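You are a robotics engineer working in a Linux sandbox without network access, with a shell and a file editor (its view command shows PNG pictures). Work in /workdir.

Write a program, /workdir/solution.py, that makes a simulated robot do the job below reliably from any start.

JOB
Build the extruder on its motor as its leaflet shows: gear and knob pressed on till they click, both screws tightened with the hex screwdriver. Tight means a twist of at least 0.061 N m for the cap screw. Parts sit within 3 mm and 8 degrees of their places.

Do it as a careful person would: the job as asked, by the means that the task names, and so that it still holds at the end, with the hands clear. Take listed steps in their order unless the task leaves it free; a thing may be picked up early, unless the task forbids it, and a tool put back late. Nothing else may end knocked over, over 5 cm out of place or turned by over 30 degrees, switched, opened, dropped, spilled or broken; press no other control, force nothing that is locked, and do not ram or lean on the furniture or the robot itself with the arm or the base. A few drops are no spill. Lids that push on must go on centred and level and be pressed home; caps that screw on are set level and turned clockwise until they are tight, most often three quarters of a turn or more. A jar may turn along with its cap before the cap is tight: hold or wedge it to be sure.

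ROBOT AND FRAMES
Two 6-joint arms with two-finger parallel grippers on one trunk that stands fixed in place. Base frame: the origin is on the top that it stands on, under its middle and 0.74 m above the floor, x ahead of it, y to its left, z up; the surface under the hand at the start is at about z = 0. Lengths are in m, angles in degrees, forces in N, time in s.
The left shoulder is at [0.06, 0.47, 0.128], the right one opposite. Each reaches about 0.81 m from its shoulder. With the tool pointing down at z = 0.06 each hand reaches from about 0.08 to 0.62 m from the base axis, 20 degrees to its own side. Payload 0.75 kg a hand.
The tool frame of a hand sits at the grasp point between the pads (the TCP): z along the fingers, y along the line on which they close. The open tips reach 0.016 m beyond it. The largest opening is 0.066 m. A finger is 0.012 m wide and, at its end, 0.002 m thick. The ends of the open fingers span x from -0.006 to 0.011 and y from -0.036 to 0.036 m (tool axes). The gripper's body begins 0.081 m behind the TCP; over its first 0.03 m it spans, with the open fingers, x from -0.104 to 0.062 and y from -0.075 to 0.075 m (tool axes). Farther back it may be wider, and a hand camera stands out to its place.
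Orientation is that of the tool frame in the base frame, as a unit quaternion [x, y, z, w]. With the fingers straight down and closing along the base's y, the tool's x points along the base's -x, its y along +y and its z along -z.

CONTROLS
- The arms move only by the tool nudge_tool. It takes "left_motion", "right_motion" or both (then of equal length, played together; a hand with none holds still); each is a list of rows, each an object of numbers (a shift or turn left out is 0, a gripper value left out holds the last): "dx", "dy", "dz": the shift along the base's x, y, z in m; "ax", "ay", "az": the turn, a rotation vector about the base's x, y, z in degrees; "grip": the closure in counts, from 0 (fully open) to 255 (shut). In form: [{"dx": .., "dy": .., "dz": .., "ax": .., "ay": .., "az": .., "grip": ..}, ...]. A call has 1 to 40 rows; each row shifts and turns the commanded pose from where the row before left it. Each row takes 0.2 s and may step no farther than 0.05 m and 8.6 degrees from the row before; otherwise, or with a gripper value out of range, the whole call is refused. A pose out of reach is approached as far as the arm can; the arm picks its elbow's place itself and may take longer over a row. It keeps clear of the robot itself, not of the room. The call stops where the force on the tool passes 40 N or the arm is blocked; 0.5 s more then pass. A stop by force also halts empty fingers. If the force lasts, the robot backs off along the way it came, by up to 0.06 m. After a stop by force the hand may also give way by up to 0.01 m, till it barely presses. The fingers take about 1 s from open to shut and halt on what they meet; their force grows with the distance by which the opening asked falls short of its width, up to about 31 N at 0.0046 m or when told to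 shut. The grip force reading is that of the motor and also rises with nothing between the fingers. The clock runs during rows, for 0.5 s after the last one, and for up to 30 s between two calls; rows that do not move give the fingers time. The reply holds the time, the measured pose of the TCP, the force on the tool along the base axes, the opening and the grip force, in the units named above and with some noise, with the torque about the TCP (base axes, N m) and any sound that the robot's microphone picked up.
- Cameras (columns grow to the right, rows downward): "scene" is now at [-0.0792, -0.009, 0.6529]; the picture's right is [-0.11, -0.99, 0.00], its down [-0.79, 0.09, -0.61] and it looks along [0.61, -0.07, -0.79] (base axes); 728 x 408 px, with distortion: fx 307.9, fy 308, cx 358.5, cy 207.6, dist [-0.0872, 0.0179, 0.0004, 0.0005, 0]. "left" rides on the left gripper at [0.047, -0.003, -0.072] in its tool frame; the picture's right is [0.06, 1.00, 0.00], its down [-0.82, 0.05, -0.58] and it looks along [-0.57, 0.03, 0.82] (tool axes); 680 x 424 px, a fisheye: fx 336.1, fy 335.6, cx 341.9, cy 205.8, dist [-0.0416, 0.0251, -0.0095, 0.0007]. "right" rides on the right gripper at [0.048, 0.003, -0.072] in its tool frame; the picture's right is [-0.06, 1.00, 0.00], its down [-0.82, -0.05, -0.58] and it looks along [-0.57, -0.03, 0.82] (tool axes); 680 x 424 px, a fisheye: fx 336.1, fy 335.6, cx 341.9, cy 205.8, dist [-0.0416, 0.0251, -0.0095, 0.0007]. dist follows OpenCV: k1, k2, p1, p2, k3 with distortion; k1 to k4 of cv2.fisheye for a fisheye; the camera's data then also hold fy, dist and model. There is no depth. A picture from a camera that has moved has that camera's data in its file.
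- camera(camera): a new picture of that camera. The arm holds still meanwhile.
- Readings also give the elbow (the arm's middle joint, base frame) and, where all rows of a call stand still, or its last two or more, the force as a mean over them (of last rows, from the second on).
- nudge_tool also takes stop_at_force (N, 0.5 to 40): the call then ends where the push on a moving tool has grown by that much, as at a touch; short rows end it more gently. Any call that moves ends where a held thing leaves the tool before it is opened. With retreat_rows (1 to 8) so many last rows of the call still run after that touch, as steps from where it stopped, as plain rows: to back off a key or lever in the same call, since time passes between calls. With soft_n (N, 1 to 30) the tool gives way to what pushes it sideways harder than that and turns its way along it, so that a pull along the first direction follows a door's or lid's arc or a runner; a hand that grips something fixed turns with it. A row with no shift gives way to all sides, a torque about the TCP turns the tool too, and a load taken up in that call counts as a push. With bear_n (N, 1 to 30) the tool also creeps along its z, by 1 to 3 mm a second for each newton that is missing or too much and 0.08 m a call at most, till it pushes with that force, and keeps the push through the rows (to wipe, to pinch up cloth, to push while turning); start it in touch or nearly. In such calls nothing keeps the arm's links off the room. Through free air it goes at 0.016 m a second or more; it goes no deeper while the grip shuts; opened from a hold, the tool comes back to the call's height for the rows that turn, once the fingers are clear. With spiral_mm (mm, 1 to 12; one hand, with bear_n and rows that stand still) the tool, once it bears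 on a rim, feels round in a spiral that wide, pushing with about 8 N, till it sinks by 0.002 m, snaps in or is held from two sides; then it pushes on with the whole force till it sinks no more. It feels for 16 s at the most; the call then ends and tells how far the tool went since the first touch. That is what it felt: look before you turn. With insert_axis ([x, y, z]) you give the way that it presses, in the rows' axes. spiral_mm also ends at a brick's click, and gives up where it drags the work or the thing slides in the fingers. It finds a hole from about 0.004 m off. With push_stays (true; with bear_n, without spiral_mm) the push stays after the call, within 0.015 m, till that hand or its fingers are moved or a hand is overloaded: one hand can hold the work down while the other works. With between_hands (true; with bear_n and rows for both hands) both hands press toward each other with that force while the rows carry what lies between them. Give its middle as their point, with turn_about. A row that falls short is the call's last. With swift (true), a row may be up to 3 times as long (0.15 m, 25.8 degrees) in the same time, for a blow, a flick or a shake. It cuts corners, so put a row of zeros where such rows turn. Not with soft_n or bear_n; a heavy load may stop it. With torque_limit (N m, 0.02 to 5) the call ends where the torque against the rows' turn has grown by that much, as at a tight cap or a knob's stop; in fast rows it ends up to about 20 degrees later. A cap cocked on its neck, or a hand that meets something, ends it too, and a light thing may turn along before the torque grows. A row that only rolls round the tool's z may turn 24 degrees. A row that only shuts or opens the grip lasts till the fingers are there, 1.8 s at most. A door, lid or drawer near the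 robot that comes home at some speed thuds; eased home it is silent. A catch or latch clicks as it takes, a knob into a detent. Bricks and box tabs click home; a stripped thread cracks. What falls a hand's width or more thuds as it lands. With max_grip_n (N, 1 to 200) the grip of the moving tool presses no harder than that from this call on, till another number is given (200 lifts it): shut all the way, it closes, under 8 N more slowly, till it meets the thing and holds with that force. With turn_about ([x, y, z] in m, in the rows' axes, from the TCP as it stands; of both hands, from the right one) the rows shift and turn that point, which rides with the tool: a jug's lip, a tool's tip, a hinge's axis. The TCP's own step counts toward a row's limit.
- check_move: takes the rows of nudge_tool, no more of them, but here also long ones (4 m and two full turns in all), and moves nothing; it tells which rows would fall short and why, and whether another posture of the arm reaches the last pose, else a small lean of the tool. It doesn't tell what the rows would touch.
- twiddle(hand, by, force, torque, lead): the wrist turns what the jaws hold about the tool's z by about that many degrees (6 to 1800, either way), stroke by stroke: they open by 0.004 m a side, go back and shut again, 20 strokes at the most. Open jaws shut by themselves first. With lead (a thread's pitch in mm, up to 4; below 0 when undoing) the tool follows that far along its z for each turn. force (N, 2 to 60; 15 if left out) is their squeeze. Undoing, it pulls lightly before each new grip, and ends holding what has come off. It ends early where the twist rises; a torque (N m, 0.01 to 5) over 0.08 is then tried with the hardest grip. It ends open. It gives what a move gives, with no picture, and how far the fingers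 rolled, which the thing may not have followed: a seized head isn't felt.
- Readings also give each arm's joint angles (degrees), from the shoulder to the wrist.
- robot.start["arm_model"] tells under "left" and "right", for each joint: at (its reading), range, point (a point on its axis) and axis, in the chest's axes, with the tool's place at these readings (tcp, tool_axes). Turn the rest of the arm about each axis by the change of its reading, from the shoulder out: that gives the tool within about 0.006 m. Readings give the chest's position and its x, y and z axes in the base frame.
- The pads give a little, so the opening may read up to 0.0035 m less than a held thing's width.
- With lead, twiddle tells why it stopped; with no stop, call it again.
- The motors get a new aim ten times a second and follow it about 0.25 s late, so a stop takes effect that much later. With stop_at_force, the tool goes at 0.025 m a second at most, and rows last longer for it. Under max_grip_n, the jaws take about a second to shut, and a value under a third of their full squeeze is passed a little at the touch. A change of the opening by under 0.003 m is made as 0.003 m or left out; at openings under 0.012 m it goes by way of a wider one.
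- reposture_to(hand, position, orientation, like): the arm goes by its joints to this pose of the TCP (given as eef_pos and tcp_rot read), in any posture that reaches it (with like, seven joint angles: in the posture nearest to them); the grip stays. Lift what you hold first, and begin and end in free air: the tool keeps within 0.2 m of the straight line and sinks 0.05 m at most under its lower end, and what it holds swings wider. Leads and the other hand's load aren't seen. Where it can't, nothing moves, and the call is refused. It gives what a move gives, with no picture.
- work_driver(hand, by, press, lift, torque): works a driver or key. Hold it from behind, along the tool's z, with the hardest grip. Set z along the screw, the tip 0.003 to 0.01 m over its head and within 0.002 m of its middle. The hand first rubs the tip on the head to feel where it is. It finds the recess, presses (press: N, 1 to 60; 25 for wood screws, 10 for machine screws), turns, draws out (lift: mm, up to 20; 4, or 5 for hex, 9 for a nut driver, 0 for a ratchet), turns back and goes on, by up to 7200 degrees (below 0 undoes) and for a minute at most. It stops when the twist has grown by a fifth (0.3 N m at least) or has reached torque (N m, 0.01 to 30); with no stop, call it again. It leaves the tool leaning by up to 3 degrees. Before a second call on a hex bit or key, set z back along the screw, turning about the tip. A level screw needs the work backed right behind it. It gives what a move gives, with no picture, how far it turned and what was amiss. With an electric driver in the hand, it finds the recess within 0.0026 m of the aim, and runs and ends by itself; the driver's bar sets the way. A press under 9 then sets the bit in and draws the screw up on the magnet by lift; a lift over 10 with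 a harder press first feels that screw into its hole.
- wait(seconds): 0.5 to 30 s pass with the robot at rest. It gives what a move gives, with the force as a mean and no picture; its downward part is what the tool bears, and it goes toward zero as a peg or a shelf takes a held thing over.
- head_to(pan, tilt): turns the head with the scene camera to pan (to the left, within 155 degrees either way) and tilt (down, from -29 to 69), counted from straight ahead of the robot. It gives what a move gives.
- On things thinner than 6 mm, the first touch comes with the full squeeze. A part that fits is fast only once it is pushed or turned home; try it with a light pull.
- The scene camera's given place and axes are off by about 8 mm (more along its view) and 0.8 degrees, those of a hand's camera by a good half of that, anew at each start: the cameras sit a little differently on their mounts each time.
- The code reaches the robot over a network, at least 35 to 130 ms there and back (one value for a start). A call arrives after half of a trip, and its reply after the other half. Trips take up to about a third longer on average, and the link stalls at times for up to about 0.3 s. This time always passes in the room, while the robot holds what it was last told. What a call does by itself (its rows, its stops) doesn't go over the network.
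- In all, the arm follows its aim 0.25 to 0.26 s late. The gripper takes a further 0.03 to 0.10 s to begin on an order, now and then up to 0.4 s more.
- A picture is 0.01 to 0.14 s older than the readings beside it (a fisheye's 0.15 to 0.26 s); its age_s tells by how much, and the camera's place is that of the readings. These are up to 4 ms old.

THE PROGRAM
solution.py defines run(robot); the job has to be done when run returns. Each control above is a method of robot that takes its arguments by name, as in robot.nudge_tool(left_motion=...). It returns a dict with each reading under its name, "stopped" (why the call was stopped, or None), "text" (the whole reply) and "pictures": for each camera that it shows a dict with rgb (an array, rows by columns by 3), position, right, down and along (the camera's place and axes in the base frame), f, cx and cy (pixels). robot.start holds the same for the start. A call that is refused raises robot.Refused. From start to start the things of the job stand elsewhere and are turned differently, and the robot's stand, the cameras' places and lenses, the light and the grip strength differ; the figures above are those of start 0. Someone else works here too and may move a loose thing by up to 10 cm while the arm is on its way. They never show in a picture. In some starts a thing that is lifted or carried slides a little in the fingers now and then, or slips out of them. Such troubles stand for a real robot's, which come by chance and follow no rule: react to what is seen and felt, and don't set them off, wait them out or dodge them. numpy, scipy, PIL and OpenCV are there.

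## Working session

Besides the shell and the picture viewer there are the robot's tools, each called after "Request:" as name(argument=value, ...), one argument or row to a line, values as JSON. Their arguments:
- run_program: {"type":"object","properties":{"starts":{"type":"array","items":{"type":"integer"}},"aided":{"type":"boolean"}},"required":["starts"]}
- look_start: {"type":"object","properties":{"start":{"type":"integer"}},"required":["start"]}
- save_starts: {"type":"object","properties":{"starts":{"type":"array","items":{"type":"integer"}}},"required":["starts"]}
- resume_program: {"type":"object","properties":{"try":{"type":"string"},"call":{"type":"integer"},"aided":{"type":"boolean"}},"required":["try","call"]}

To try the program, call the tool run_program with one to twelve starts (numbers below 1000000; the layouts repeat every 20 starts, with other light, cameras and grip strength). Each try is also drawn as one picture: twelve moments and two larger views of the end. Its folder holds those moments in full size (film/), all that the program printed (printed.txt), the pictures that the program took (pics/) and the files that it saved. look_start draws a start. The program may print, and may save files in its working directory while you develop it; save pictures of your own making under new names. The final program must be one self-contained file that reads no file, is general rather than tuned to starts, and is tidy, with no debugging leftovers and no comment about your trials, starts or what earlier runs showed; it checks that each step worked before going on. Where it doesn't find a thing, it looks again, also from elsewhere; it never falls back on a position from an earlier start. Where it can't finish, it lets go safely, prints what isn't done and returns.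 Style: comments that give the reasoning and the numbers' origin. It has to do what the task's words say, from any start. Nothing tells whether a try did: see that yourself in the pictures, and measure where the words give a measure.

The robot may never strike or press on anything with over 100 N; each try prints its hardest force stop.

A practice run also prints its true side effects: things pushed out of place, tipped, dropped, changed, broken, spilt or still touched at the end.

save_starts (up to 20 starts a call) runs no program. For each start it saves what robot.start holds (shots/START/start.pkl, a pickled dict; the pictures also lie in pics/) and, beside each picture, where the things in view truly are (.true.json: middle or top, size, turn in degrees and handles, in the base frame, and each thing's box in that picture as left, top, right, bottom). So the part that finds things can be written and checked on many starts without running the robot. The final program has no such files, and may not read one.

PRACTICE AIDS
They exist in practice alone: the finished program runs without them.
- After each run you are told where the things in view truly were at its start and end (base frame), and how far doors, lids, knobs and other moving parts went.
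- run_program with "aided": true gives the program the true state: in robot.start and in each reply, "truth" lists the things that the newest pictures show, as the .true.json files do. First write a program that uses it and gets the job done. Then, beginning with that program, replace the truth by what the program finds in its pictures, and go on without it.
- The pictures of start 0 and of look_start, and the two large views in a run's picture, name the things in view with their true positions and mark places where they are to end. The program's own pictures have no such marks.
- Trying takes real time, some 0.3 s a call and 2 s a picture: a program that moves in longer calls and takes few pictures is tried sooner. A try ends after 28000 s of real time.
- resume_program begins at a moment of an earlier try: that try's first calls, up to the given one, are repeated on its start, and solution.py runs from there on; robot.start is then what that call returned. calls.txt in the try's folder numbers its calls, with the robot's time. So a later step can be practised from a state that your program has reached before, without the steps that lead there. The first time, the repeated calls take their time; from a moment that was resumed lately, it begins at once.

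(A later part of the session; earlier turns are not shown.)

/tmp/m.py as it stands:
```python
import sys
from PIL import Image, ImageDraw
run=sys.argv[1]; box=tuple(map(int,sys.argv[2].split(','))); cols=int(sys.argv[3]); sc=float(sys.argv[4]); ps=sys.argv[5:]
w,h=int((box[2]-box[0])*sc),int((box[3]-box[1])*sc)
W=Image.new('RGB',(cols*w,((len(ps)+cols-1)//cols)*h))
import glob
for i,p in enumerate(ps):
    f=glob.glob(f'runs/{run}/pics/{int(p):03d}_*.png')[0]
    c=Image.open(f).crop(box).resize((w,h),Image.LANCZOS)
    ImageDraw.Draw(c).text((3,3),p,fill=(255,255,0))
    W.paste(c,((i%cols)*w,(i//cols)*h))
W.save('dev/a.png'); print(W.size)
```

View /workdir/dev/a.png

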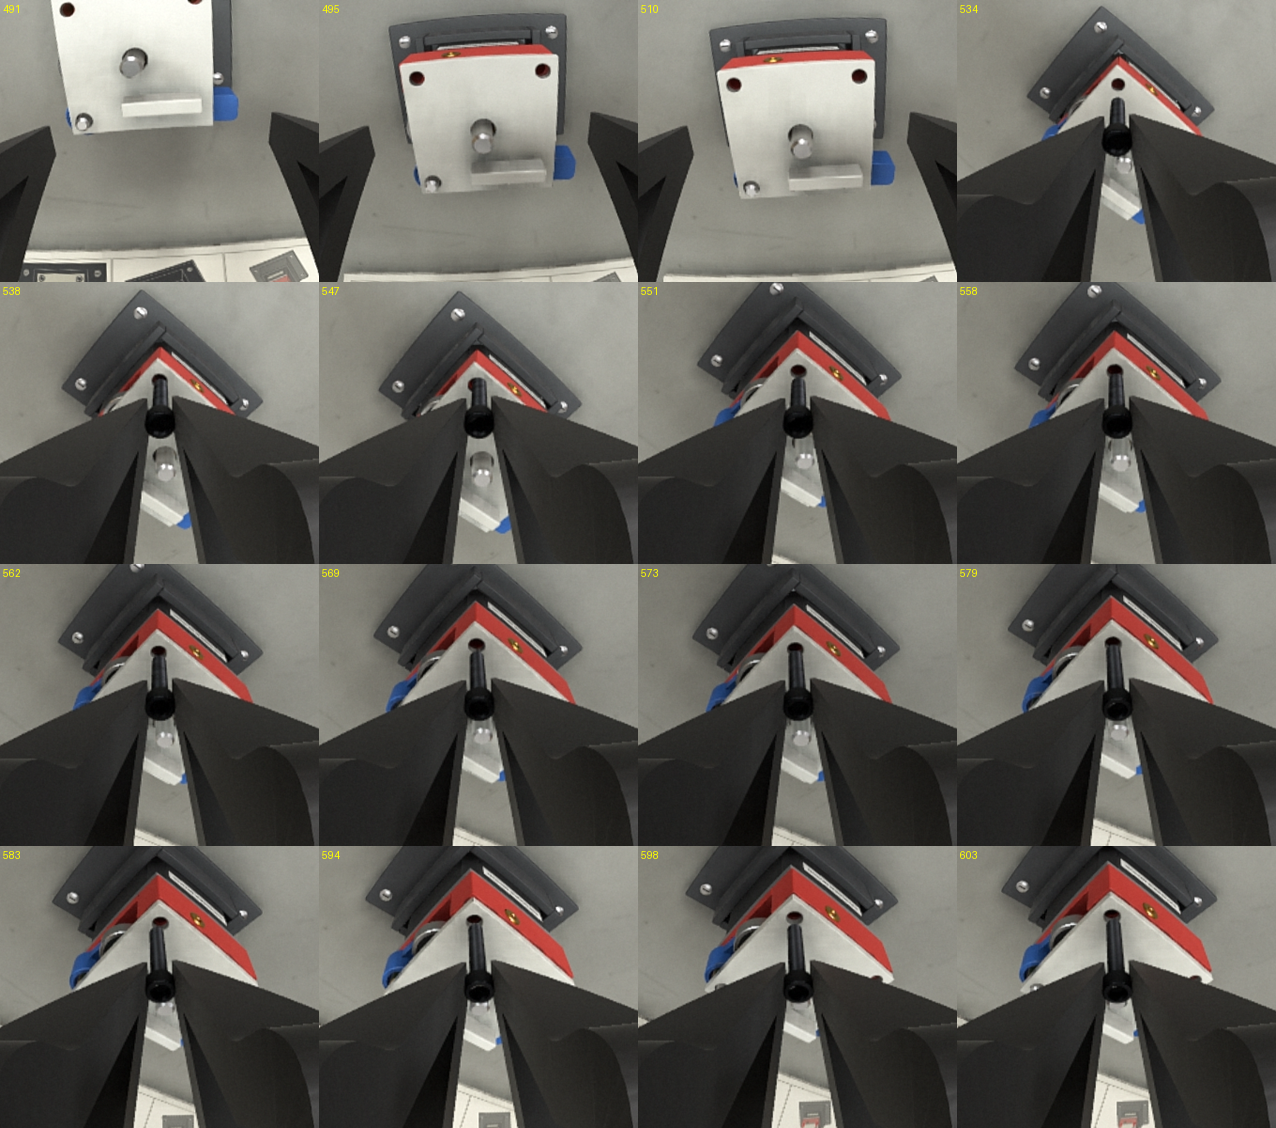

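```bash
cd /workdir; python3 /tmp/m.py 047_start1019 220,0,460,220 6 0.88 589 610 613 618 632 636 643 647 657 662 678 682 694 698 712 716 733 737 745 749 759 764 782 787 803 817 833 836 840 844 855 859 891 906 917 922; cp dev/a.png dev/b.png; python3 /tmp/m.py 047_start934 0,0,680,424 3 0.6 651 662 667 682 687 733; cat dev/make.sh; cat dev/wrap.py; cat src/40_parts.py
```

```text
(1266, 1158)
(1224, 508)
#!/bin/bash
cd /workdir; cat src/*.py > solution.py; for f in "$@"; do cat dev/$f.py >> solution.py; done; python3 -c "exec(open('solution.py').read())"


# ---- development wrapper ----
import pickle, sys, time, traceback
np.set_printoptions(precision=2, suppress=True, linewidth=200)
def wrapped(angle, period=360.0):
    return (angle + period / 2) % period - period / 2
LOG, SHOTS, CLOCK = [], [], [0.0, 0, 0]
def note(*a):
    LOG.append(f'[{CLOCK[1]:3d} t{CLOCK[0]:.0f} p{CLOCK[2]}] ' + ' '.join(f'{x:.2f}' if isinstance(x, float) else str(x) for x in a))
class Rec:
    def __init__(s, robot): s.r, s.log = robot, []; s.start = robot.start; s.Refused = robot.Refused; s.truth = robot.start.get('truth')
    def __getstate__(s): return {}
    def __getattr__(s, n):
        if n.startswith('__'): raise AttributeError(n)
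        def f(**kw):
            CLOCK[1] += 1; r = getattr(s.r, n)(**kw); CLOCK[0] = r.get('time', CLOCK[0]); CLOCK[2] += n == 'camera'
            s.log.append((n, kw, {k: v for k, v in r.items() if k != 'pictures'}))
            if r.get('truth'): s.truth = r['truth']
            extra = [l for l in r.get('text', '').split('\n') if not l.startswith(('stops so far', 'time', 'left', 'right', 'chest', 'head')) and l]
            if n != 'camera' and (extra or r.get('stopped')): note('  !', n, r.get('stopped'), '|', ' / '.join(extra)[:500])
            return r
        return f
_search = Cell.search
def search(self, view, thing, paint=None, screens=(), *more):
    before = inverse(view.camera.at) @ thing.at
    t = time.process_time(); fit = _search(self, view, thing, paint, screens, *more)
    d = pose(rotation=thing.at[:3, :3]); off = twist_of(d @ inverse(before) @ fit.at @ inverse(d))
    note('   see', thing.name, fit.score, fit.count, 'm', float(fit.match), off, f'{time.process_time() - t:.1f}s')
    free = np.packbits(view.free)
    if SHOTS and np.array_equal(SHOTS[-1]['free'], free): free = SHOTS[-1]['free']
    SHOTS.append(dict(pic=CLOCK[2], name=thing.name, fit=fit.at, score=fit.score, count=fit.count, before=before, camera=view.camera.at,
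                      free=free, all={t.name: inverse(view.camera.at) @ t.at for t in self.things if t.known}, scene=not view.fisheye,
                      tips=[inverse(view.camera.at) @ at for _, at in screens], held=[a.load.name for a in self.arms if a.load]))
    return fit
Cell.search = search
CHECKS, STEP = {}, [0]
def checkpoint(cell, name):
    fr = cell.world.frames; ix = lambda f: None if f is None else fr.index(f)
    keep = ('local', 'joints', 'known', 'seated', 'upset')
    CHECKS[name] = pickle.dumps(dict(call=CLOCK[1], step=STEP[0], cov=cell.world.cov, frames=[(ix(f.parent), {k: v for k, v in f.__dict__.items() if k in keep}) for f in fr],
        arms=[({k: getattr(a, k) for k in ('joints', 'width', 'force', 'command', 'lead', 'way', 'moves', 'held', 'slid')}, ix(a.load)) for a in cell.arms],
        obstacles=None if cell.distances is None else np.packbits(cell.distances < 0),
        start={k: v if k != 'pictures' else {c: dict(p, rgb=np.zeros((8, 8, 3), np.uint8)) for c, p in v.items()} for k, v in cell.robot.start.items() if k != 'truth'}))
    note('CHECKPOINT', name)
def restore(robot):
    import base64, zlib
    st = pickle.loads(zlib.decompress(base64.b64decode(STATE))); robot.start = st['start']; CLOCK[1] = st['call']; STEP[0] = st['step']
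    cell = Builder(robot); fr = cell.world.frames; cell.world.cov = st['cov']
    for f, (p, d) in zip(fr, st['frames']): f.parent = None if p is None else fr[p]; f.__dict__.update(d)
    for a, (d, l) in zip(cell.arms, st['arms']): a.__dict__.update(d); a.load = None if l is None else fr[l]
    if st['obstacles'] is not None:
        m = np.unpackbits(st['obstacles'])[:CELLS[..., 0].size * len(LEVELS)].reshape(*CELLS.shape[:2], -1)
        sp = lambda mask: CELL * cv2.distanceTransform(np.uint8(mask), cv2.DIST_L2, 5)
        cell.distances = np.stack([sp(m[..., i] == 0) - sp(m[..., i] > 0) for i in range(len(LEVELS))], -1)
    return cell
STATE, LAST, HOOK, PRE = None, 99, None, None
def run(robot):
    robot = Rec(robot); t0 = time.process_time()
    try:
        builder = restore(robot) if STATE and robot.start['time'] > 1 else Builder(robot)
        steps = builder.steps()
        if PRE and CLOCK[1]: PRE(builder)
        if HOOK: return HOOK(builder)
        try:
            while STEP[0] < min(len(steps), LAST + 1):
                checkpoint(builder, str(STEP[0])); note('STEP', STEP[0], steps[STEP[0]][0])
                builder.attempt(*steps[STEP[0]]); STEP[0] += 1
            print('Built.')
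        except Unfinished as reason:
            print(f'Giving up at step {STEP[0]}: {reason}.'); note('UNFINISHED', reason)
        builder.withdraw()
    except Exception:
        note(traceback.format_exc()); print(traceback.format_exc()[-700:])
    finally:
        print(f'sim {CLOCK[0]:.0f} s, {CLOCK[1]} calls, {CLOCK[2]} pictures, cpu {time.process_time() - t0:.0f} s')
        open('log.txt', 'w').write('\n'.join(LOG) + '\n'); pickle.dump((robot.log, SHOTS), open('log.pkl', 'wb')); pickle.dump(CHECKS, open('checks.pkl', 'wb'))


# ---------------------------------------------------------------------------------------------
# The kit and the hand, as measured in close pictures. Each part's frame is turned like the
# motor's when the part is in its place, with its origin in its underside.
# ---------------------------------------------------------------------------------------------

HOLE = 23.52                      # the motor's pin and tapped holes lie this far from its shaft in x and y
PLATE = 60.2                      # heights over the table: the motor's top,
THREAD = PLATE - 0.7              # the tip of a screw that stands loose in it,
FLOOR = PLATE + 5.6               # the floor of the body,
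WALL = PLATE + 21.7               # the top of the body's wall,
LID = WALL + 4.2                  # the top of the cover,
SHAFT, PIN = 98.0, 88.3           # the ends of the shaft and the pin

MOTOR = Shape([box(-42.0, 42.0, -54.95, 54.95, 0, 4.1), box(-34.5, 34.5, -34.5, 34.5, 3, 29, plain=True),
               box(-27.7, 27.7, -27.7, 27.7, 28, 53.4, plain=True), box(-28.68, 28.68, -28.68, 28.68, 53.4, PLATE),
               Post(0, 0, 3.8, PLATE, SHAFT), Post(HOLE, -HOLE, 2.77, PLATE, PIN)],
              rings=[(-HOLE, side * HOLE, 2.16, PLATE) for side in (1, -1)]
              + [(i * 30.16, j * 45.26, 3.87, 5.7) for i, j in product((1, -1), repeat=2)])
MOTOR_MARKS = Shape(MOTOR.solids[-1:], rings=[(-HOLE, side * HOLE, 2.16, PLATE) for side in (1, -1)])      # tell its two ends apart
BODY = Shape([box(-29.4, 29.4, -29.4, 29.4, 0, 5.6), box(-29.4, -17.13, -29.4, 29.4, 5.6, 21.7),
              box(-17.13, -7.42, 13.73, 28.52, 5.6, 17.35), box(-3.9, 13.0, 14.3, 15.7, 5.6, 8.7, plain=True),
              box(-3.9, 13.0, 28.0, 29.4, 5.6, 8.7, plain=True)],
             rings=[(-HOLE, y, 2.9, z) for y in (HOLE, -HOLE) for z in (0, 21.7)]
             + [(*hole, z) for hole in ((HOLE, -HOLE, 3.56), (0, 0, 4.69)) for z in (0, 5.6)])
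BUSH = Shape([Post(0, 0, 5.45, 0.3, 15.45)], spacing=0.7)      # its rounded rim makes it look shorter than its 16.1
LEVER = Shape([box(-5.97, 5.97, 6.0, 65.9, 0, 12.6), box(-29.25, -6.0, -6.6, 5.45, 0, 5.7, -6.4),
               Post(0, 0, 8.98, 0, 12.6), Post(-23.5, 2.6, 3.6, 5.7, 12.9)], rings=[(0, 0, 6.65, 0), (0, 0, 6.65, 12.7)], spacing=1.0)
SPRING = Shape([Roller(5.35, -11.1, 11.1)], spacing=0.7)
GEAR = Shape([Post(0, 0, 8.0, 0.3, 5.4), Post(0, 0, 8.75, 5.4, 14)], rings=[(0, 0, 4.58, 0.3), (0, 0, 4.58, 14)], spacing=0.7)
BEARING = Shape([Post(0, 0, 11.16, 0.3, 6.8)], rings=[(0, 0, 9.2, 7.1), (0, 0, 5.87, 7.1)], spacing=0.9)
COVER_HOLES = [(*hole, z) for hole in ((-HOLE, HOLE, 2.94), (-HOLE, -HOLE, 2.94), (HOLE, -HOLE, 3.42), (0, 0, 4.79)) for z in (0, 4.2)]
COVER = Shape([box(-29.4, 29.4, -29.4, 29.4, 0, 4.2, plain=True), box(13.92, 20.0, -5.67, 23.81, 4.2, 13.9)], COVER_HOLES,
              lines=[moved(upright(0, 0, z, yaw), [(half, -half, 0), (half, half, 0)])      # the lower ones show only from below
                     for half, z in ((29.1, 0), (29.4, 4.2)) for yaw in (0, 90, 180, 270)])
# On the red body it is the cover's lower edges that stand out, while its sides are as white as its top.
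SEATED_COVER = Shape([Solid(solid.corners) for solid in COVER.solids], COVER_HOLES, pale=True)
SCREW = Shape([Post(0, 0, 2.26, 0.3, 30.6), Post(0, 0, 4.05, 30.6, 35)], spacing=0.6)
KNOB = Shape([Post(0, 0, 13.2, 0, 13.4)], rings=[(0, 0, 4.4, 0)], spacing=0.9)
DRIVER = Shape([Solid(np.r_[polygon(6, 6.8, 60.3), polygon(6, 13.7, 70.2), polygon(6, 13.7, 135.2), polygon(6, 9.85, 143.1)]),
                Post(0, 0, 1.9, 0, 60.3)], spacing=1.5)
HOLDER = Shape([box(-19.8, 19.8, -21.7, 99.5, 0, 2.9), box(-9.07, 9.07, 31.9, 91.5, 2.9, 18.9),
                box(-11.75, 11.75, -11.75, 11.75, 2.9, 43.1)], rings=[(0, 21.9, 3.9, 4.1), (0, 0, 2.73, 43.1)], spacing=1.5)
SOCKETS = (79.7, 45.8)            # where the screws stand along the holder, from the driver's hole

# Their colours, as View.tint gives them.
RED, BLUE, GREEN, YELLOW = (0.8, 0, 0), (-0.4, 0.47, 0), (-0.62, -0.45, 0), (0.22, -0.9, 0)
WHITE, GREY, BLACK = (0, 0, 0.26), (0, 0, -0.7), (0, 0, -1.7)

# The hand is described from the middle of the fingertips' ends, which lies here in the tool's frame.
TIPS = pose((3.8, 0, 14.5))
# A finger's inner face has a far edge, an end, and beside that a near outer edge; y counts outwards.
FAR, FAR_END, NEAR_END, OUTER_END, OUTER = np.array([(-24.5, 5.37, -53.8), (-4.89, -0.16, -0.2), (4.88, -0.02, 0.19),
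                                                     (4.88, 1.48, 0.19), (11.82, 16.24, -33.8)])


def surface(corners, counts):
    """A grid over the faces of a six-sided solid, whose corners come in the order of itertools.product."""
    shares = np.array([s for s in product(*(np.linspace(0, 1, n) for n in counts)) if 0 in s or 1 in s])
    return np.prod(np.where(np.array(list(product((0, 1), repeat=3))), shares[:, None], 1 - shares[:, None]), 2) @ corners


def taper(end, root, counts):
    """The surface between two level rectangles, each given as x0, x1, y0, y1, z."""
    return surface(np.array([(x, y, part[4]) for part in (end, root) for x in part[:2] for y in part[2:4]]), counts)


FINGER = (-5.5, 5.5, 0, 1.8, 0), (-22.7, 14.3, 5, 22, -49), (-30, 22, 6, 25, -95)      # its section at three heights
FINGER_POINTS = np.r_[taper(*FINGER[:2], (17, 8, 4)), taper(*FINGER[1:], (6, 6, 3))]
PALM_POINTS = np.r_[taper((-36, 28, -75, 75, -95), (-36, 28, -75, 75, -145), (4, 6, 12)),
                    taper((-108, 58, -28, 28, -95), (-108, 58, -28, 28, -145), (4, 13, 5)),
                    taper((28, 58, -20, 20, -79), (28, 58, -20, 20, -95), (2, 4, 4)),
                    taper((-40, 32, -36, 36, -145), (-40, 32, -36, 36, -250), (6, 4, 4))]


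def both_sides(points, width):
    """Points of one finger, put on both at this opening."""
    out = np.asarray(points, float) + (0, width / 2, 0)
    return np.array([out, out * (1, -1, 1)])


def hand_points(width):
    return np.concatenate([*both_sides(FINGER_POINTS, width), PALM_POINTS])


def finger_solids(width):
    return Shape([Solid(corners, plain=True) for corners in both_sides(taper(*FINGER[:2], (2, 2, 2)), width)])


def finger_edges(width):
    return Shape(lines=both_sides([(FAR, FAR_END), (FAR_END, NEAR_END), (OUTER_END, OUTER)], width).reshape(-1, 2, 3))
```

View /workdir/dev/b.png

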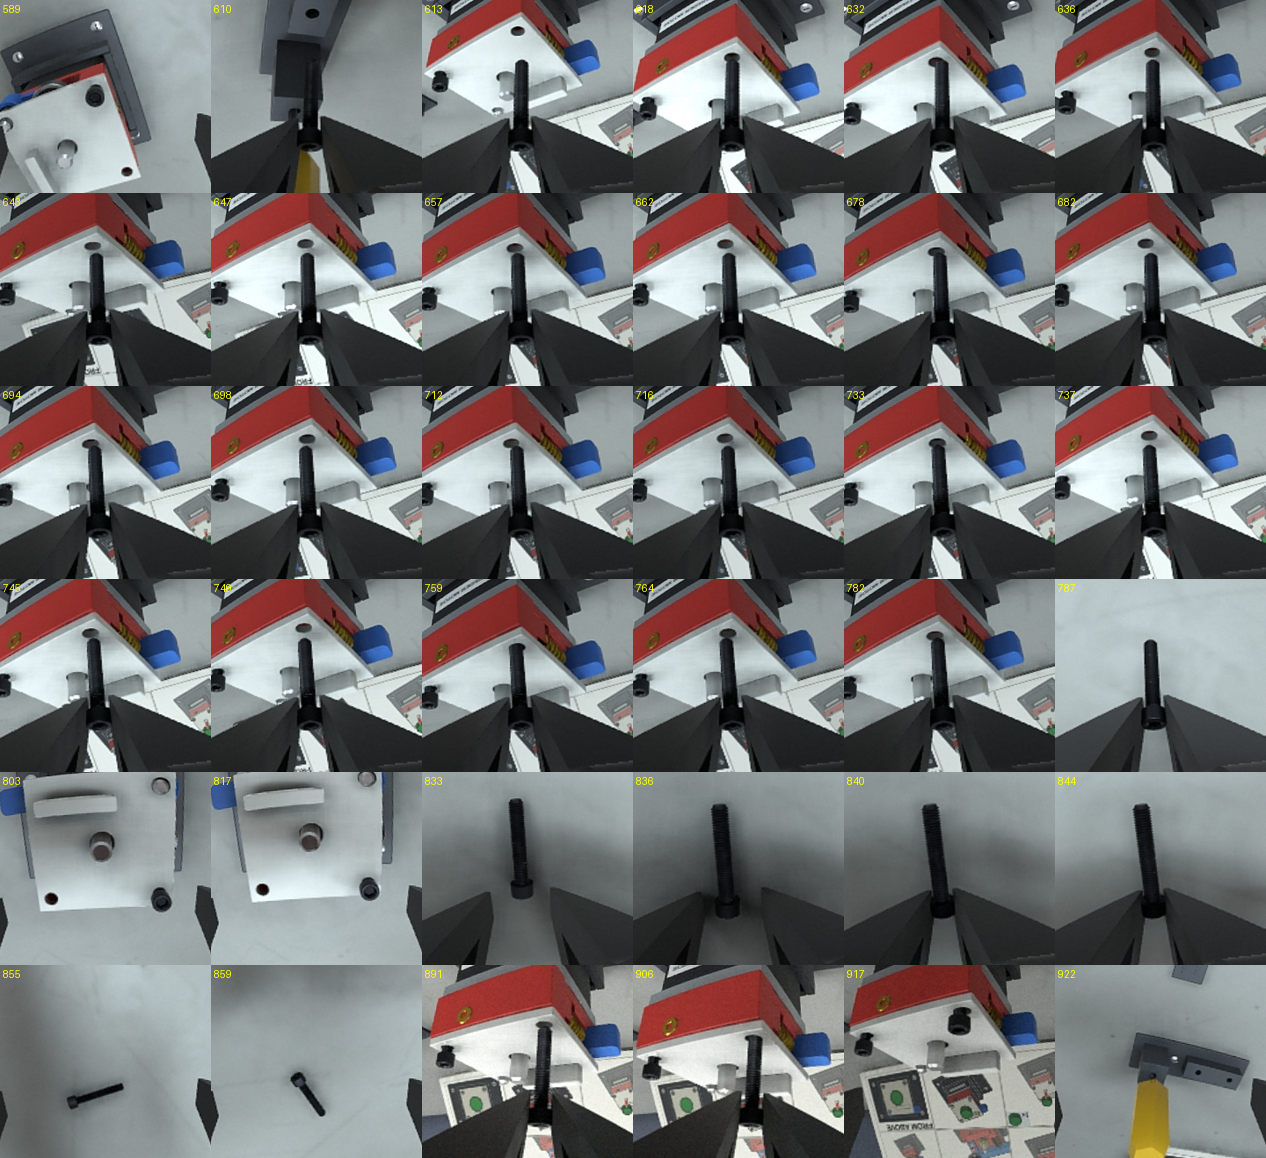

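View /workdir/dev/a.png

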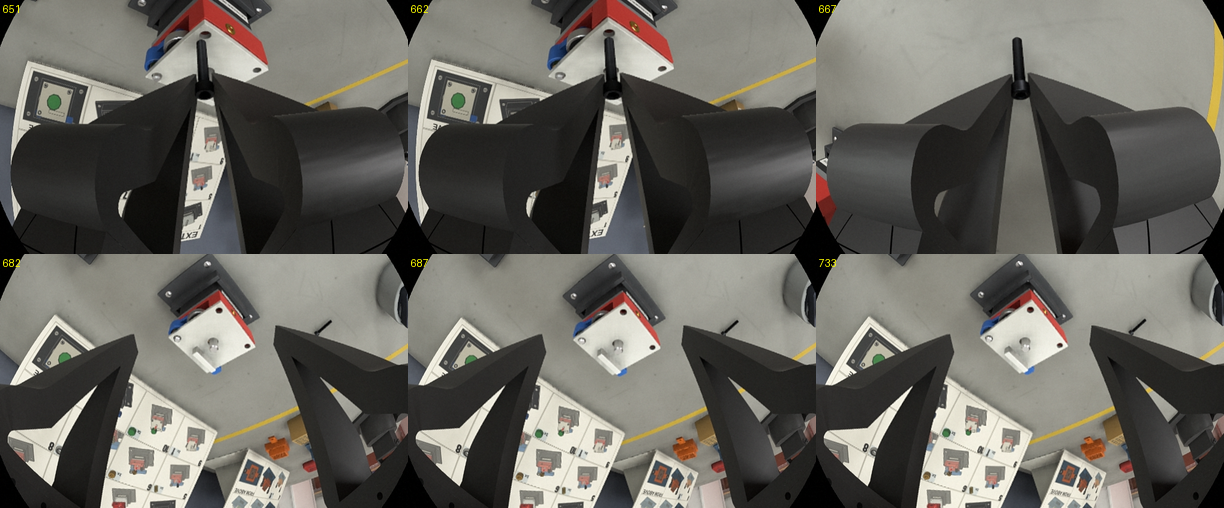

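```bash
cd /workdir; echo "LAST = 10" > dev/last.py; dev/make.sh wrap last; cat src/65_kit.py
```

```text
# ---------------------------------------------------------------------------------------------
# The kit, and finding its things
# ---------------------------------------------------------------------------------------------

# Where the fingers can pinch a part: the point between the pads, the part's axis along which they
# close, its width there, and how far the fingertips reach past the point.
Pinch = namedtuple('Pinch', 'point line width depth')
LINES = {'x': turn((0, 0, 90)), 'y': np.eye(3), 'z': turn((90, 0, 0))}
DEEP, SHALLOW, SIDE = 89.0, 119.0, 85.0      # where the hands pinch the driver's handle, from its tip


class Part(Thing):
    """A loose part. Its seat is a pose in its base's frame; it meets its pin or hole at the entry
    height over that, and is let go at the drop height. Seated, it can turn by the swing. It is put in
    with one of the pinches and leans; the spare pinches serve to move it about. The rests are the
    turns by which it may lie tipped on the table."""

    def __init__(self, cell, name, shape, colour, least, period, base, seat, entry, pinches, spare=(),
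                 leans=range(-48, 49, 12), drop=0.0, proud=0.0, swing=0.0, rests=((0, 90, 0),)):
        super().__init__(cell, name, shape, colour, least, period)
        self.base, self.seat, self.entry, self.drop, self.proud = base, seat, entry, drop, proud
        self.pinches, self.spare, self.leans = pinches, spare, leans
        self.play, self.rests = (0.4, 0.4, 0.15, 0.2, 0.2, swing), [(0, 0, 0), *rests]
        self.propped = False      # whether it is also sought leaning on something
        self.repose = 90 if shape in (SCREW, DRIVER) else 0      # its tilt when laid down, as these two can't stand

    def turns(self):
        """The turns that leave it looking the same."""
        return [upright(0, 0, 0, yaw) for yaw in range(0, 360, self.period)]

    def goals(self):
        """The poses in its base's frame that it may end in. The spring may also go in rolled about its
        own axis; the driver goes back facing as it did, as long as that is known."""
        rolls = (0, -8, -14) if self.shape is SPRING else (0,)
        turns = [np.eye(4)] if self.shape is DRIVER and not self.upset else self.turns()
        return [self.seat @ pose(rotation=turn((roll, 0, 0))) @ each for roll in rolls for each in turns]


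class Kit(Cell):
    def __init__(self, robot):
        super().__init__(robot)
        self.motor = motor = Thing(self, 'motor', MOTOR, GREY, 0.5)
        self.holder = Thing(self, 'holder', HOLDER, GREY, 0.4)
        # Lying on a flat, the driver's handle has to be pinched across its corners, and may roll between the pads.
        self.driver = Part(self, 'driver', DRIVER, YELLOW, 0.28, 60, self.holder, pose((0, 0, 4.6)), 38.5,
                           [Pinch((0, 0, SIDE), 'x', 23.7, 12), Pinch((0, 0, SIDE), 'y', 26.5, 12)], leans=(-71, -75), drop=6)
        self.driver.play, self.driver.heart = (0.5, 0.5, 0.3, 2, 2, 15), np.array([0, 0, 103.0])      # it leans and turns in its wide hole
        self.body = body = Part(self, 'body', BODY, RED, 0.45, 360, motor, pose((0, 0, PLATE)), SHAFT - PLATE,
                                [Pinch((-23.3, 0, 14), 'y', 58.8, 8), Pinch((-23.3, -17, 15), 'x', 12.3, 6)],
                                swing=1.2, rests=[(0, -90, 0), (0, 161, 0), (90, 0, 0), (-90, 0, 0)])
        self.bush = Part(self, 'bush', BUSH, YELLOW, 0.4, ROUND, motor, pose((HOLE, -HOLE, FLOOR)), PIN - FLOOR, [Pinch((0, 0, 11), 'y', 11.2, 6)])
        self.lever = lever = Part(self, 'lever', LEVER, BLUE, 0.42, 360, motor, upright(HOLE, -HOLE, FLOOR, 0.5), 16.1,
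                                  [Pinch((0, 0, 10), 'x', 18.2, 2.6), Pinch((0, 42, 8), 'x', 11.9, 4)], [Pinch((0, 25, 6.3), 'z', 12.6, 4)],
                                  swing=2.5, rests=[(0, 180, 0), (-4, 90, 0), (-33, -84, 0)])
        self.spring = Part(self, 'spring', SPRING, YELLOW, 0.28, 180, body, pose((4.8, 21.3, 11.1)), 11.7, [Pinch((0, 0, 0), 'y', 11.0, 2)], drop=2.5, swing=2.0)
        self.gear = Part(self, 'gear', GEAR, YELLOW, 0.28, ROUND, motor, pose((0, 0, FLOOR + 1.4)), SHAFT - FLOOR - 1.4,
                         [Pinch((0, 0, 11), 'y', 18.2, 3.5)], [Pinch((0, 0, 8), 'y', 18.2, 4)], drop=2, proud=2.5)
        self.bearing = Part(self, 'bearing', BEARING, GREY, 0.48, ROUND, lever, pose((-23.5, 2.6, 6.3)), 9.1, [Pinch((0, 0, 5), 'y', 22.4, 2.3)], drop=3.7)
        self.cover = Part(self, 'cover', COVER, WHITE, 0.5, 360, motor, pose((0, 0, WALL)), SHAFT - WALL,
                          [Pinch((16.9, 9, 10.5), 'y', 29.5, 4), Pinch((16.9, 14, 10.5), 'x', 5.9, 4)], [Pinch((20, 0, 2.1), 'y', 58.8, 6)],
                          swing=1.2, rests=[(0, 192.6, 0)])
        self.screws = [Part(self, 'screw', SCREW, BLACK, 0.3, ROUND, motor, pose((-HOLE, y, THREAD)), LID - THREAD,
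                            [Pinch((0, 0, 33), 'y', 7.7, 4.5)], leans=range(-48, 61, 12), drop=3.7, rests=[(0, 86.6, 0)]) for y in (-HOLE, HOLE)]
        self.knob = Part(self, 'knob', KNOB, GREEN, 0.3, ROUND, motor, pose((0, 0, LID + 2.2)), SHAFT - LID - 2.2,
                         [Pinch((0, 0, 10), 'y', 27.0, 3)], [Pinch((0, 0, 7), 'y', 27.0, 4)], drop=1, proud=1.7)
        self.inspected = []      # spots, each with the part found there or None

    def marks(self):
        """What shows best where the assembly is."""
        return [self.motor] + [part for part in (self.cover, self.body, self.lever) if part.seated]

    # The fixed things

    def find_fixture(self, thing):
        """Tries the dark blobs in the head's picture till one has the thing's edges. The right one
        scores about 0.8, the others and the wrong way round under 0.6."""
        view, leads = self.scene, []
        for spot in Chart(view, self.known()).spots(thing):
            for yaw in range(0, 360, 90):
                thing.lay(spot, 10, yaw, 22)
                fit = self.search(view, thing)
                # The driver's yellow handle stands at one end of its holder.
                handle = view.silhouette(DRIVER, fit.at) > 0
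                extra = likeness(view.tint()[handle], YELLOW).mean() if thing is self.holder and handle.any() else 0.0
                leads.append((fit.score + 0.2 * extra, fit.at))
            if max(lead[0] for lead in leads) > 0.7:
                break
        merit, at = max(leads, key=lambda lead: lead[0], default=(0, None))
        note('fixture', thing.name, np.sort([lead[0] for lead in leads])[::-1][:6], len(leads))
        if merit < 0.58:
            raise Setback(f'the {thing.name} is not in sight')
        at = self.eye.at @ at
        thing.lay(moved(at, thing.shape.middle)[:2], 12, yaw_of(at), 3)
        thing.known = True

    def survey(self):
        """Finds motor and holder, and lets each hand measure itself against the motor."""
        for thing in self.things:
            thing.forget()
        self.look_down()
        self.find_fixture(self.motor)
        self.find_fixture(self.holder)
        self.driver.put(self.holder, self.driver.seat, self.driver.play)
        for screw, y in zip(self.screws, SOCKETS):
            screw.put(self.holder, pose((0, y, 4)), (0.3, 0.3, 0.2, 1, 1, 0))
        for thing in (self.driver, *self.screws):
            thing.known = True
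        self.map_obstacles()
        for arm in self.arms[::-1]:
            self.calibrate(arm)
        for thing in (self.motor, self.holder):
            fit = self.search(self.scene, thing)
            if fit.score > 0.3:
                self.world.learn(thing, self.eye, fit, 0.02)
        note('eye', twist_of(self.eye.local), 'motor', twist_of(self.motor.at), 'holder', twist_of(self.holder.at))

    def measure_fingers(self, arm, view):
        """Learns where the fingertips are from the camera. Their straight edges fit nearly as well
        some way too near or too far, so many distances are tried and the score must be high."""
        at = inverse(arm.camera.at) @ arm.tips.at
        starts = [pose(depth * unit(at[:3, 3])) @ at for depth in range(-24, 25, 3)]
        fit = view.find(finger_edges(arm.width), starts, np.linalg.inv(self.world.doubt(arm.tips, arm.camera) + 0.04 * np.eye(6)), 70)
        note('   fingers', fit.score, twist_of(inverse(at) @ fit.at))
        if fit.score > 0.83:
            self.world.learn(arm.tips, arm.camera, fit)
        return fit.score > 0.83

    def measure_motor(self, view):
        """While the arm's errors are unknown, a fit may cling to the base plate alone, with a score under
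        0.6 instead of 0.65 to 0.8. So it is tried again, tipped each way about that plate."""
        motor, fit = self.motor, self.search(view, self.motor)
        expected, prior = inverse(view.camera.at) @ motor.at, np.linalg.inv(self.world.doubt(motor, view.camera) + 0.04 * np.eye(6))
        for _ in range(2):
            starts = [fit.at @ pose(rotation=turn((a, b, 0))) for a, b in product((-3, 0, 3), repeat=2)]
            fit = max([fit] + [view.fit(MOTOR, at, expected, prior, (), WIDE) for at in starts], key=lambda fit: fit.score)
        note('   motor', fit.score)
        if not self.learn(view, motor, fit):
            return False
        ends = [view.find(MOTOR_MARKS, [fit.at @ upright(0, 0, 0, yaw)], 25 * np.eye(6), 0).score for yaw in (0, 180)]
        note('   ends', ends)
        if ends[1] > ends[0] + 0.15:
            motor.turn_by(upright(0, 0, 0, 180))
        return True

    def calibrate(self, arm):
        """Looks at the motor from several sides, which shows how the joints and the camera's mount err."""
        arm.forget()
        fingers, seen = False, []
        for distance, yaw, lean in ((155, 0, 0), (125, -90, 0), (125, 90, 0), (115, 0, 35)):
            if self.viewpoint(moved(self.motor.at, (0, 0, 45)), distance, yaw, lean, [arm]):
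                view = arm.picture()
                fingers |= self.measure_fingers(arm, view)
                arm.mask_fingers(view)
                seen.append(self.measure_motor(view))
        if sum(seen) < max(2, len(seen) - 1) or not fingers:
            raise Setback(f'the {arm.hand} hand could not make out the motor and its own fingers')

    # The loose parts

    def overviews(self):
        """Pictures to seek a part in: the head's, then the hands' from behind the motor and the holder,
        which hide some of the table from the head, and from all over the work area."""
        for _ in range(2):
            self.look_down()
            self.map_obstacles()
            yield self.scene
        hidden = [(*(1.2 * moved(thing.at, thing.shape.middle)[:2]), 0) for thing in (self.motor, self.holder)]
        for point in hidden + [(x, y, 0) for y in (0, -160, 160, -320, 320) for x in (170, 300, 430)]:
            arm = self.viewpoint(point, 150, lean=-10)
            if arm:
                yield self.look(arm)

    def go_round(self, part, yaws=(0, 80, -80)):
        """Brings a hand to see the part from one side after another."""
        for yaw in yaws:
            arm = self.viewpoint(moved(part.at, part.shape.middle), 70 + part.shape.radius, yaw, lean=10)
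            if arm:
                yield arm

    def confirm(self, part, *yaws):
        """Whether the part is where it is thought to be."""
        around = [self.holder] if part.parent is self.holder else self.marks() if part.parent else []
        return any(part in self.observe(arm, [thing for thing in around if thing is not part] + [part]) for arm in self.go_round(part, *yaws))

    def find(self, part):
        if not (part.known and part.parent and self.confirm(part)):
            last_spot = part.known and moved(part.at, part.heart)[:2]
            part.upset = part.upset or bool(part.parent)
            part.forget()
            if last_spot is False or not self.inspect(part, last_spot):
                self.locate(part)
            if part.upset and part in (self.gear, self.knob):
                self.tell_ends(part)

    def chart(self, view, part):
        return Chart(view, self.known(), 110 if part is self.driver else 50)

    def locate(self, part):
        """Visits the likely spots till the part is found at one. Each time round it may lie in more ways."""
        def order(spot):
            found = [what for where, what in self.inspected if length(where - spot) < 12]
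            return 1 if not found else 0 if found[-1] is part else 2

        for _ in range(3):
            visited = []
            for view in self.overviews():
                for spot in sorted(self.chart(view, part).spots(part), key=order)[:5]:
                    if sum(length(spot - other) < 20 for other in visited) < 1 + (view is not self.scene):
                        visited.append(spot)
                        if self.inspect(part, spot):
                            return self.map_obstacles()
            part.upset, part.propped = True, part.upset
        raise Unfinished(f'the {part.name} is nowhere to be seen')

    def weigh(self, chart, part, spot, rest):
        """How well the part, lying so, accounts for the blob of its colour at that spot: first with 0 if its
        edges aren't there, then with 0 only if the blob has another shape."""
        view = chart.view
        part.lay(spot, 2 + part.shape.radius / 10, rest=rest)
        fit = self.search(view, part, self.paint(view, part))
        # Blur spreads a colour by up to two pixels either way.
        taken, blob = view.silhouette(part.shape, fit.at), likeness(view.tint(), part.colour) * view.free > 0
        core, rim, around = (grow(taken, np.ones((size, size), np.uint8)) > 0 for grow, size in ((cv2.erode, 3), (cv2.dilate, 5), (cv2.dilate, 17)))
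        filled = np.sum(blob & core) / max(1, np.sum(core & (view.free > 0) | blob & around & ~rim & ~chart.taped(spot)))
        note('   lead', part.name, rest, fit.score, filled)
        merit = (filled + 0.5 * fit.score) * (filled > 0.62 or part.colour is GREY)
        return merit * part.shown_by(fit), merit, part, rest, fit

    def inspect(self, part, spot):
        """Takes a close look at the blob nearest to a spot, since the part may have been moved by 10 cm, and at
        the spot itself. Tipped, a part can show so few edges that other things have them too, so then it
        is also looked at from the side."""
        arm = self.viewpoint((*spot, 5), 85, lean=-10)
        if not arm:
            return False
        chart = self.chart(self.look(arm), part)
        near = min(chart.spots(part), key=lambda other: length(other - spot), default=np.full(2, np.inf))
        for place in [near] * bool(length(near - spot) < 110) + [spot] * bool(length(near - spot) > 15):
            found = self.recognise(chart, part, place)
            part.known = found is part and (tilt_of(part.at) < 5 or self.confirm(part, (80, -80)))
            self.inspected.append((place, found if part.known or found is not part else None))
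            if found is part:
                break
        return part.known

    def recognise(self, chart, part, spot):
        """Which loose part of this one's colour fits best at the spot, if any does. If it is this one, its pose is learnt."""
        view = chart.view
        kinds = [part] + [other for other in self.things if other.colour is part.colour and not other.known and other.shape is not part.shape]
        leads = [self.weigh(chart, each, spot, rest) for each in kinds for rest in (each.rests if part.upset else each.rests[:1])]
        sure, merit, found, rest, fit = max(leads, key=lambda lead: lead[:2])
        if found is not part or not (sure or merit and part.propped):
            return found if sure else None
        at = view.camera.at @ fit.at

        def refit(more_yaw):
            part.lay(moved(at, part.heart)[:2], 5, yaw_of(at @ pose(rotation=turn(rest).T)) + more_yaw, 4, rest, not sure)
            return self.search(view, part, self.paint(view, part))

        # With the wrong tilt, a square part may well have been fitted a quarter turn off.
        best = 0 if sure else max(range(0, part.period, 90), key=lambda yaw: refit(yaw).score)
        return part if self.learn(view, part, refit(best)) else None

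    def tell_ends(self, part):
        """From above, gear and knob look much the same either way up. So both ways are tried on close
        pictures from low down and all round."""
        flip, lead = pose(part.heart) @ pose(rotation=turn((0, 180, 0))) @ pose(-part.heart), 0.0
        for yaw in (0, 120, -120):
            arm = self.viewpoint(moved(part.at, part.heart), 50, yaw, lean=20)
            if arm:
                view, fits = self.look(arm), []
                for _ in range(2):
                    fits.append(self.search(view, part))
                    part.turn_by(flip)
                lead += fits[1].merit(fits) - fits[0].merit(fits)
                note('  ends', part.name, [round(fit.score, 2) for fit in fits], [fit.count for fit in fits], lead)
        if lead > 0:
            part.turn_by(flip)
```

Request:
run_program(
  starts=[934,1019],
)

```text
start 934: the program ran to its end; ended at 807 s after 535 calls; force stops 0; side effects: none; picture: runs/048_start934/film.png
truly, at the start (base frame, m): extruder body middle [0.111, -0.047, 0.011], turned 175.0 degrees; pivot bush middle [0.168, -0.043, 0.008], turned -167.0 degrees; tension lever middle [0.366, 0.018, 0.007], turned -56.0 degrees; idler bearing middle [0.399, -0.238, 0.004], turned 71.0 degrees; extruder cover middle [0.3, 0.117, 0.007], turned -80.0 degrees; pressure spring middle [0.416, -0.114, 0.005], turned 3.0 degrees; cap screw middle [0.345, -0.3, 0.022], turned 90.0 degrees; cap screw middle [0.345, -0.334, 0.022], turned 90.0 degrees; drive gear middle [0.271, -0.252, 0.007], turned 74.0 degrees; feed knob middle [0.112, -0.281, 0.007], turned -35.0 degrees; hex screwdriver middle [0.343, -0.381, 0.076], turned -90.0 degrees; spring rest middle [0.245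, -0.37, 0.003], turned -90.0 degrees; spent cartridge middle [0.292, 0.235, 0.028], turned -78.0 degrees; extruder leaflet middle [0.567, -0.076, 0.133], turned -90.0 degrees; new cartridge middle [0.261, 0.333, 0.028], turned -155.0 degrees; fan hood middle [0.39, 0.33, 0.02], turned -96.0 degrees
truly, at the end (base frame, m): extruder body middle [0.29, -0.129, 0.071], turned -91.0 degrees; tension lever middle [0.303, -0.125, 0.073], turned -90.0 degrees; extruder cover middle [0.29, -0.129, 0.089], turned -90.0 degrees; cap screw middle [0.266, -0.153, 0.077], turned 120.0 degrees; cap screw middle [0.267, -0.107, 0.077], turned -63.0 degrees; feed knob middle [0.112, -0.281, 0.007], turned -35.0 degrees; hex screwdriver middle [0.343, -0.381, 0.076], turned -90.0 degrees; new cartridge middle [0.261, 0.333, 0.028], turned -155.0 degrees; spent cartridge middle [0.292, 0.235, 0.028], turned -78.0 degrees; spring rest middle [0.245, -0.37, 0.003], turned -90.0 degrees; filter tub middle [0.28, 0.49, 0.033], turned -90.0 degrees; fan hood middle [0.39, 0.33, 0.02], turned -96.0 degrees; fume filter leaflet middle [0.559, 0.49, 0.133], turned -90.0 degrees
Built.
sim 807 s, 535 calls, 103 pictures, cpu 94 s

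start 1019: the program ran to its end; ended at 965 s after 592 calls; force stops 0; side effects: none; picture: runs/048_start1019/film.png
truly, at the start (base frame, m): extruder body middle [0.11, 0.085, 0.011], turned -31.0 degrees; pivot bush middle [0.272, 0.179, 0.008], turned -16.0 degrees; tension lever middle [0.137, -0.205, 0.007], turned -26.0 degrees; idler bearing middle [0.412, -0.179, 0.004], turned -5.0 degrees; extruder cover middle [0.269, 0.029, 0.007], turned 95.0 degrees; pressure spring middle [0.174, -0.104, 0.005], turned -57.0 degrees; cap screw middle [0.345, -0.3, 0.022], turned 90.0 degrees; cap screw middle [0.345, -0.334, 0.022], turned 90.0 degrees; drive gear middle [0.417, -0.054, 0.007], turned -140.0 degrees; feed knob middle [0.249, -0.493, 0.007], turned -25.0 degrees; hex screwdriver middle [0.343, -0.381, 0.076], turned -90.0 degrees; fume filter leaflet middle [0.559, 0.49, 0.133], turned -90.0 degrees; filter tub middle [0.28, 0.49, 0.033], turned -90.0 degrees; fan hood middle [0.39, 0.33, 0.02], turned -96.0 degrees; new cartridge middle [0.261, 0.333, 0.028], turned -155.0 degrees; spring rest middle [0.245, -0.37, 0.003], turned -90.0 degrees
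truly, at the end (base frame, m): extruder body middle [0.289, -0.13, 0.071], turned -89.0 degrees; pivot bush middle [0.313, -0.153, 0.074], turned -79.0 degrees; tension lever middle [0.302, -0.125, 0.073], turned -90.0 degrees; idler bearing middle [0.289, -0.151, 0.076], turned 59.0 degrees; extruder cover middle [0.29, -0.13, 0.089], turned -89.0 degrees; pressure spring middle [0.294, -0.109, 0.071], turned -89.0 degrees; cap screw middle [0.266, -0.154, 0.077], turned 119.0 degrees; cap screw middle [0.266, -0.106, 0.077], turned 133.0 degrees; drive gear middle [0.29, -0.13, 0.074], turned 53.0 degrees; feed knob middle [0.249, -0.493, 0.007], turned -25.0 degrees; hex screwdriver middle [0.343, -0.381, 0.076], turned -90.0 degrees; new cartridge middle [0.261, 0.333, 0.028], turned -155.0 degrees; spent cartridge middle [0.292, 0.235, 0.028], turned -78.0 degrees; spring rest middle [0.245, -0.37, 0.003], turned -90.0 degrees; filter tub middle [0.28, 0.49, 0.033], turned -90.0 degrees; fan hood middle [0.39, 0.33, 0.02], turned -96.0 degrees
Built.
sim 964 s, 592 calls, 99 pictures, cpu 87 s
```

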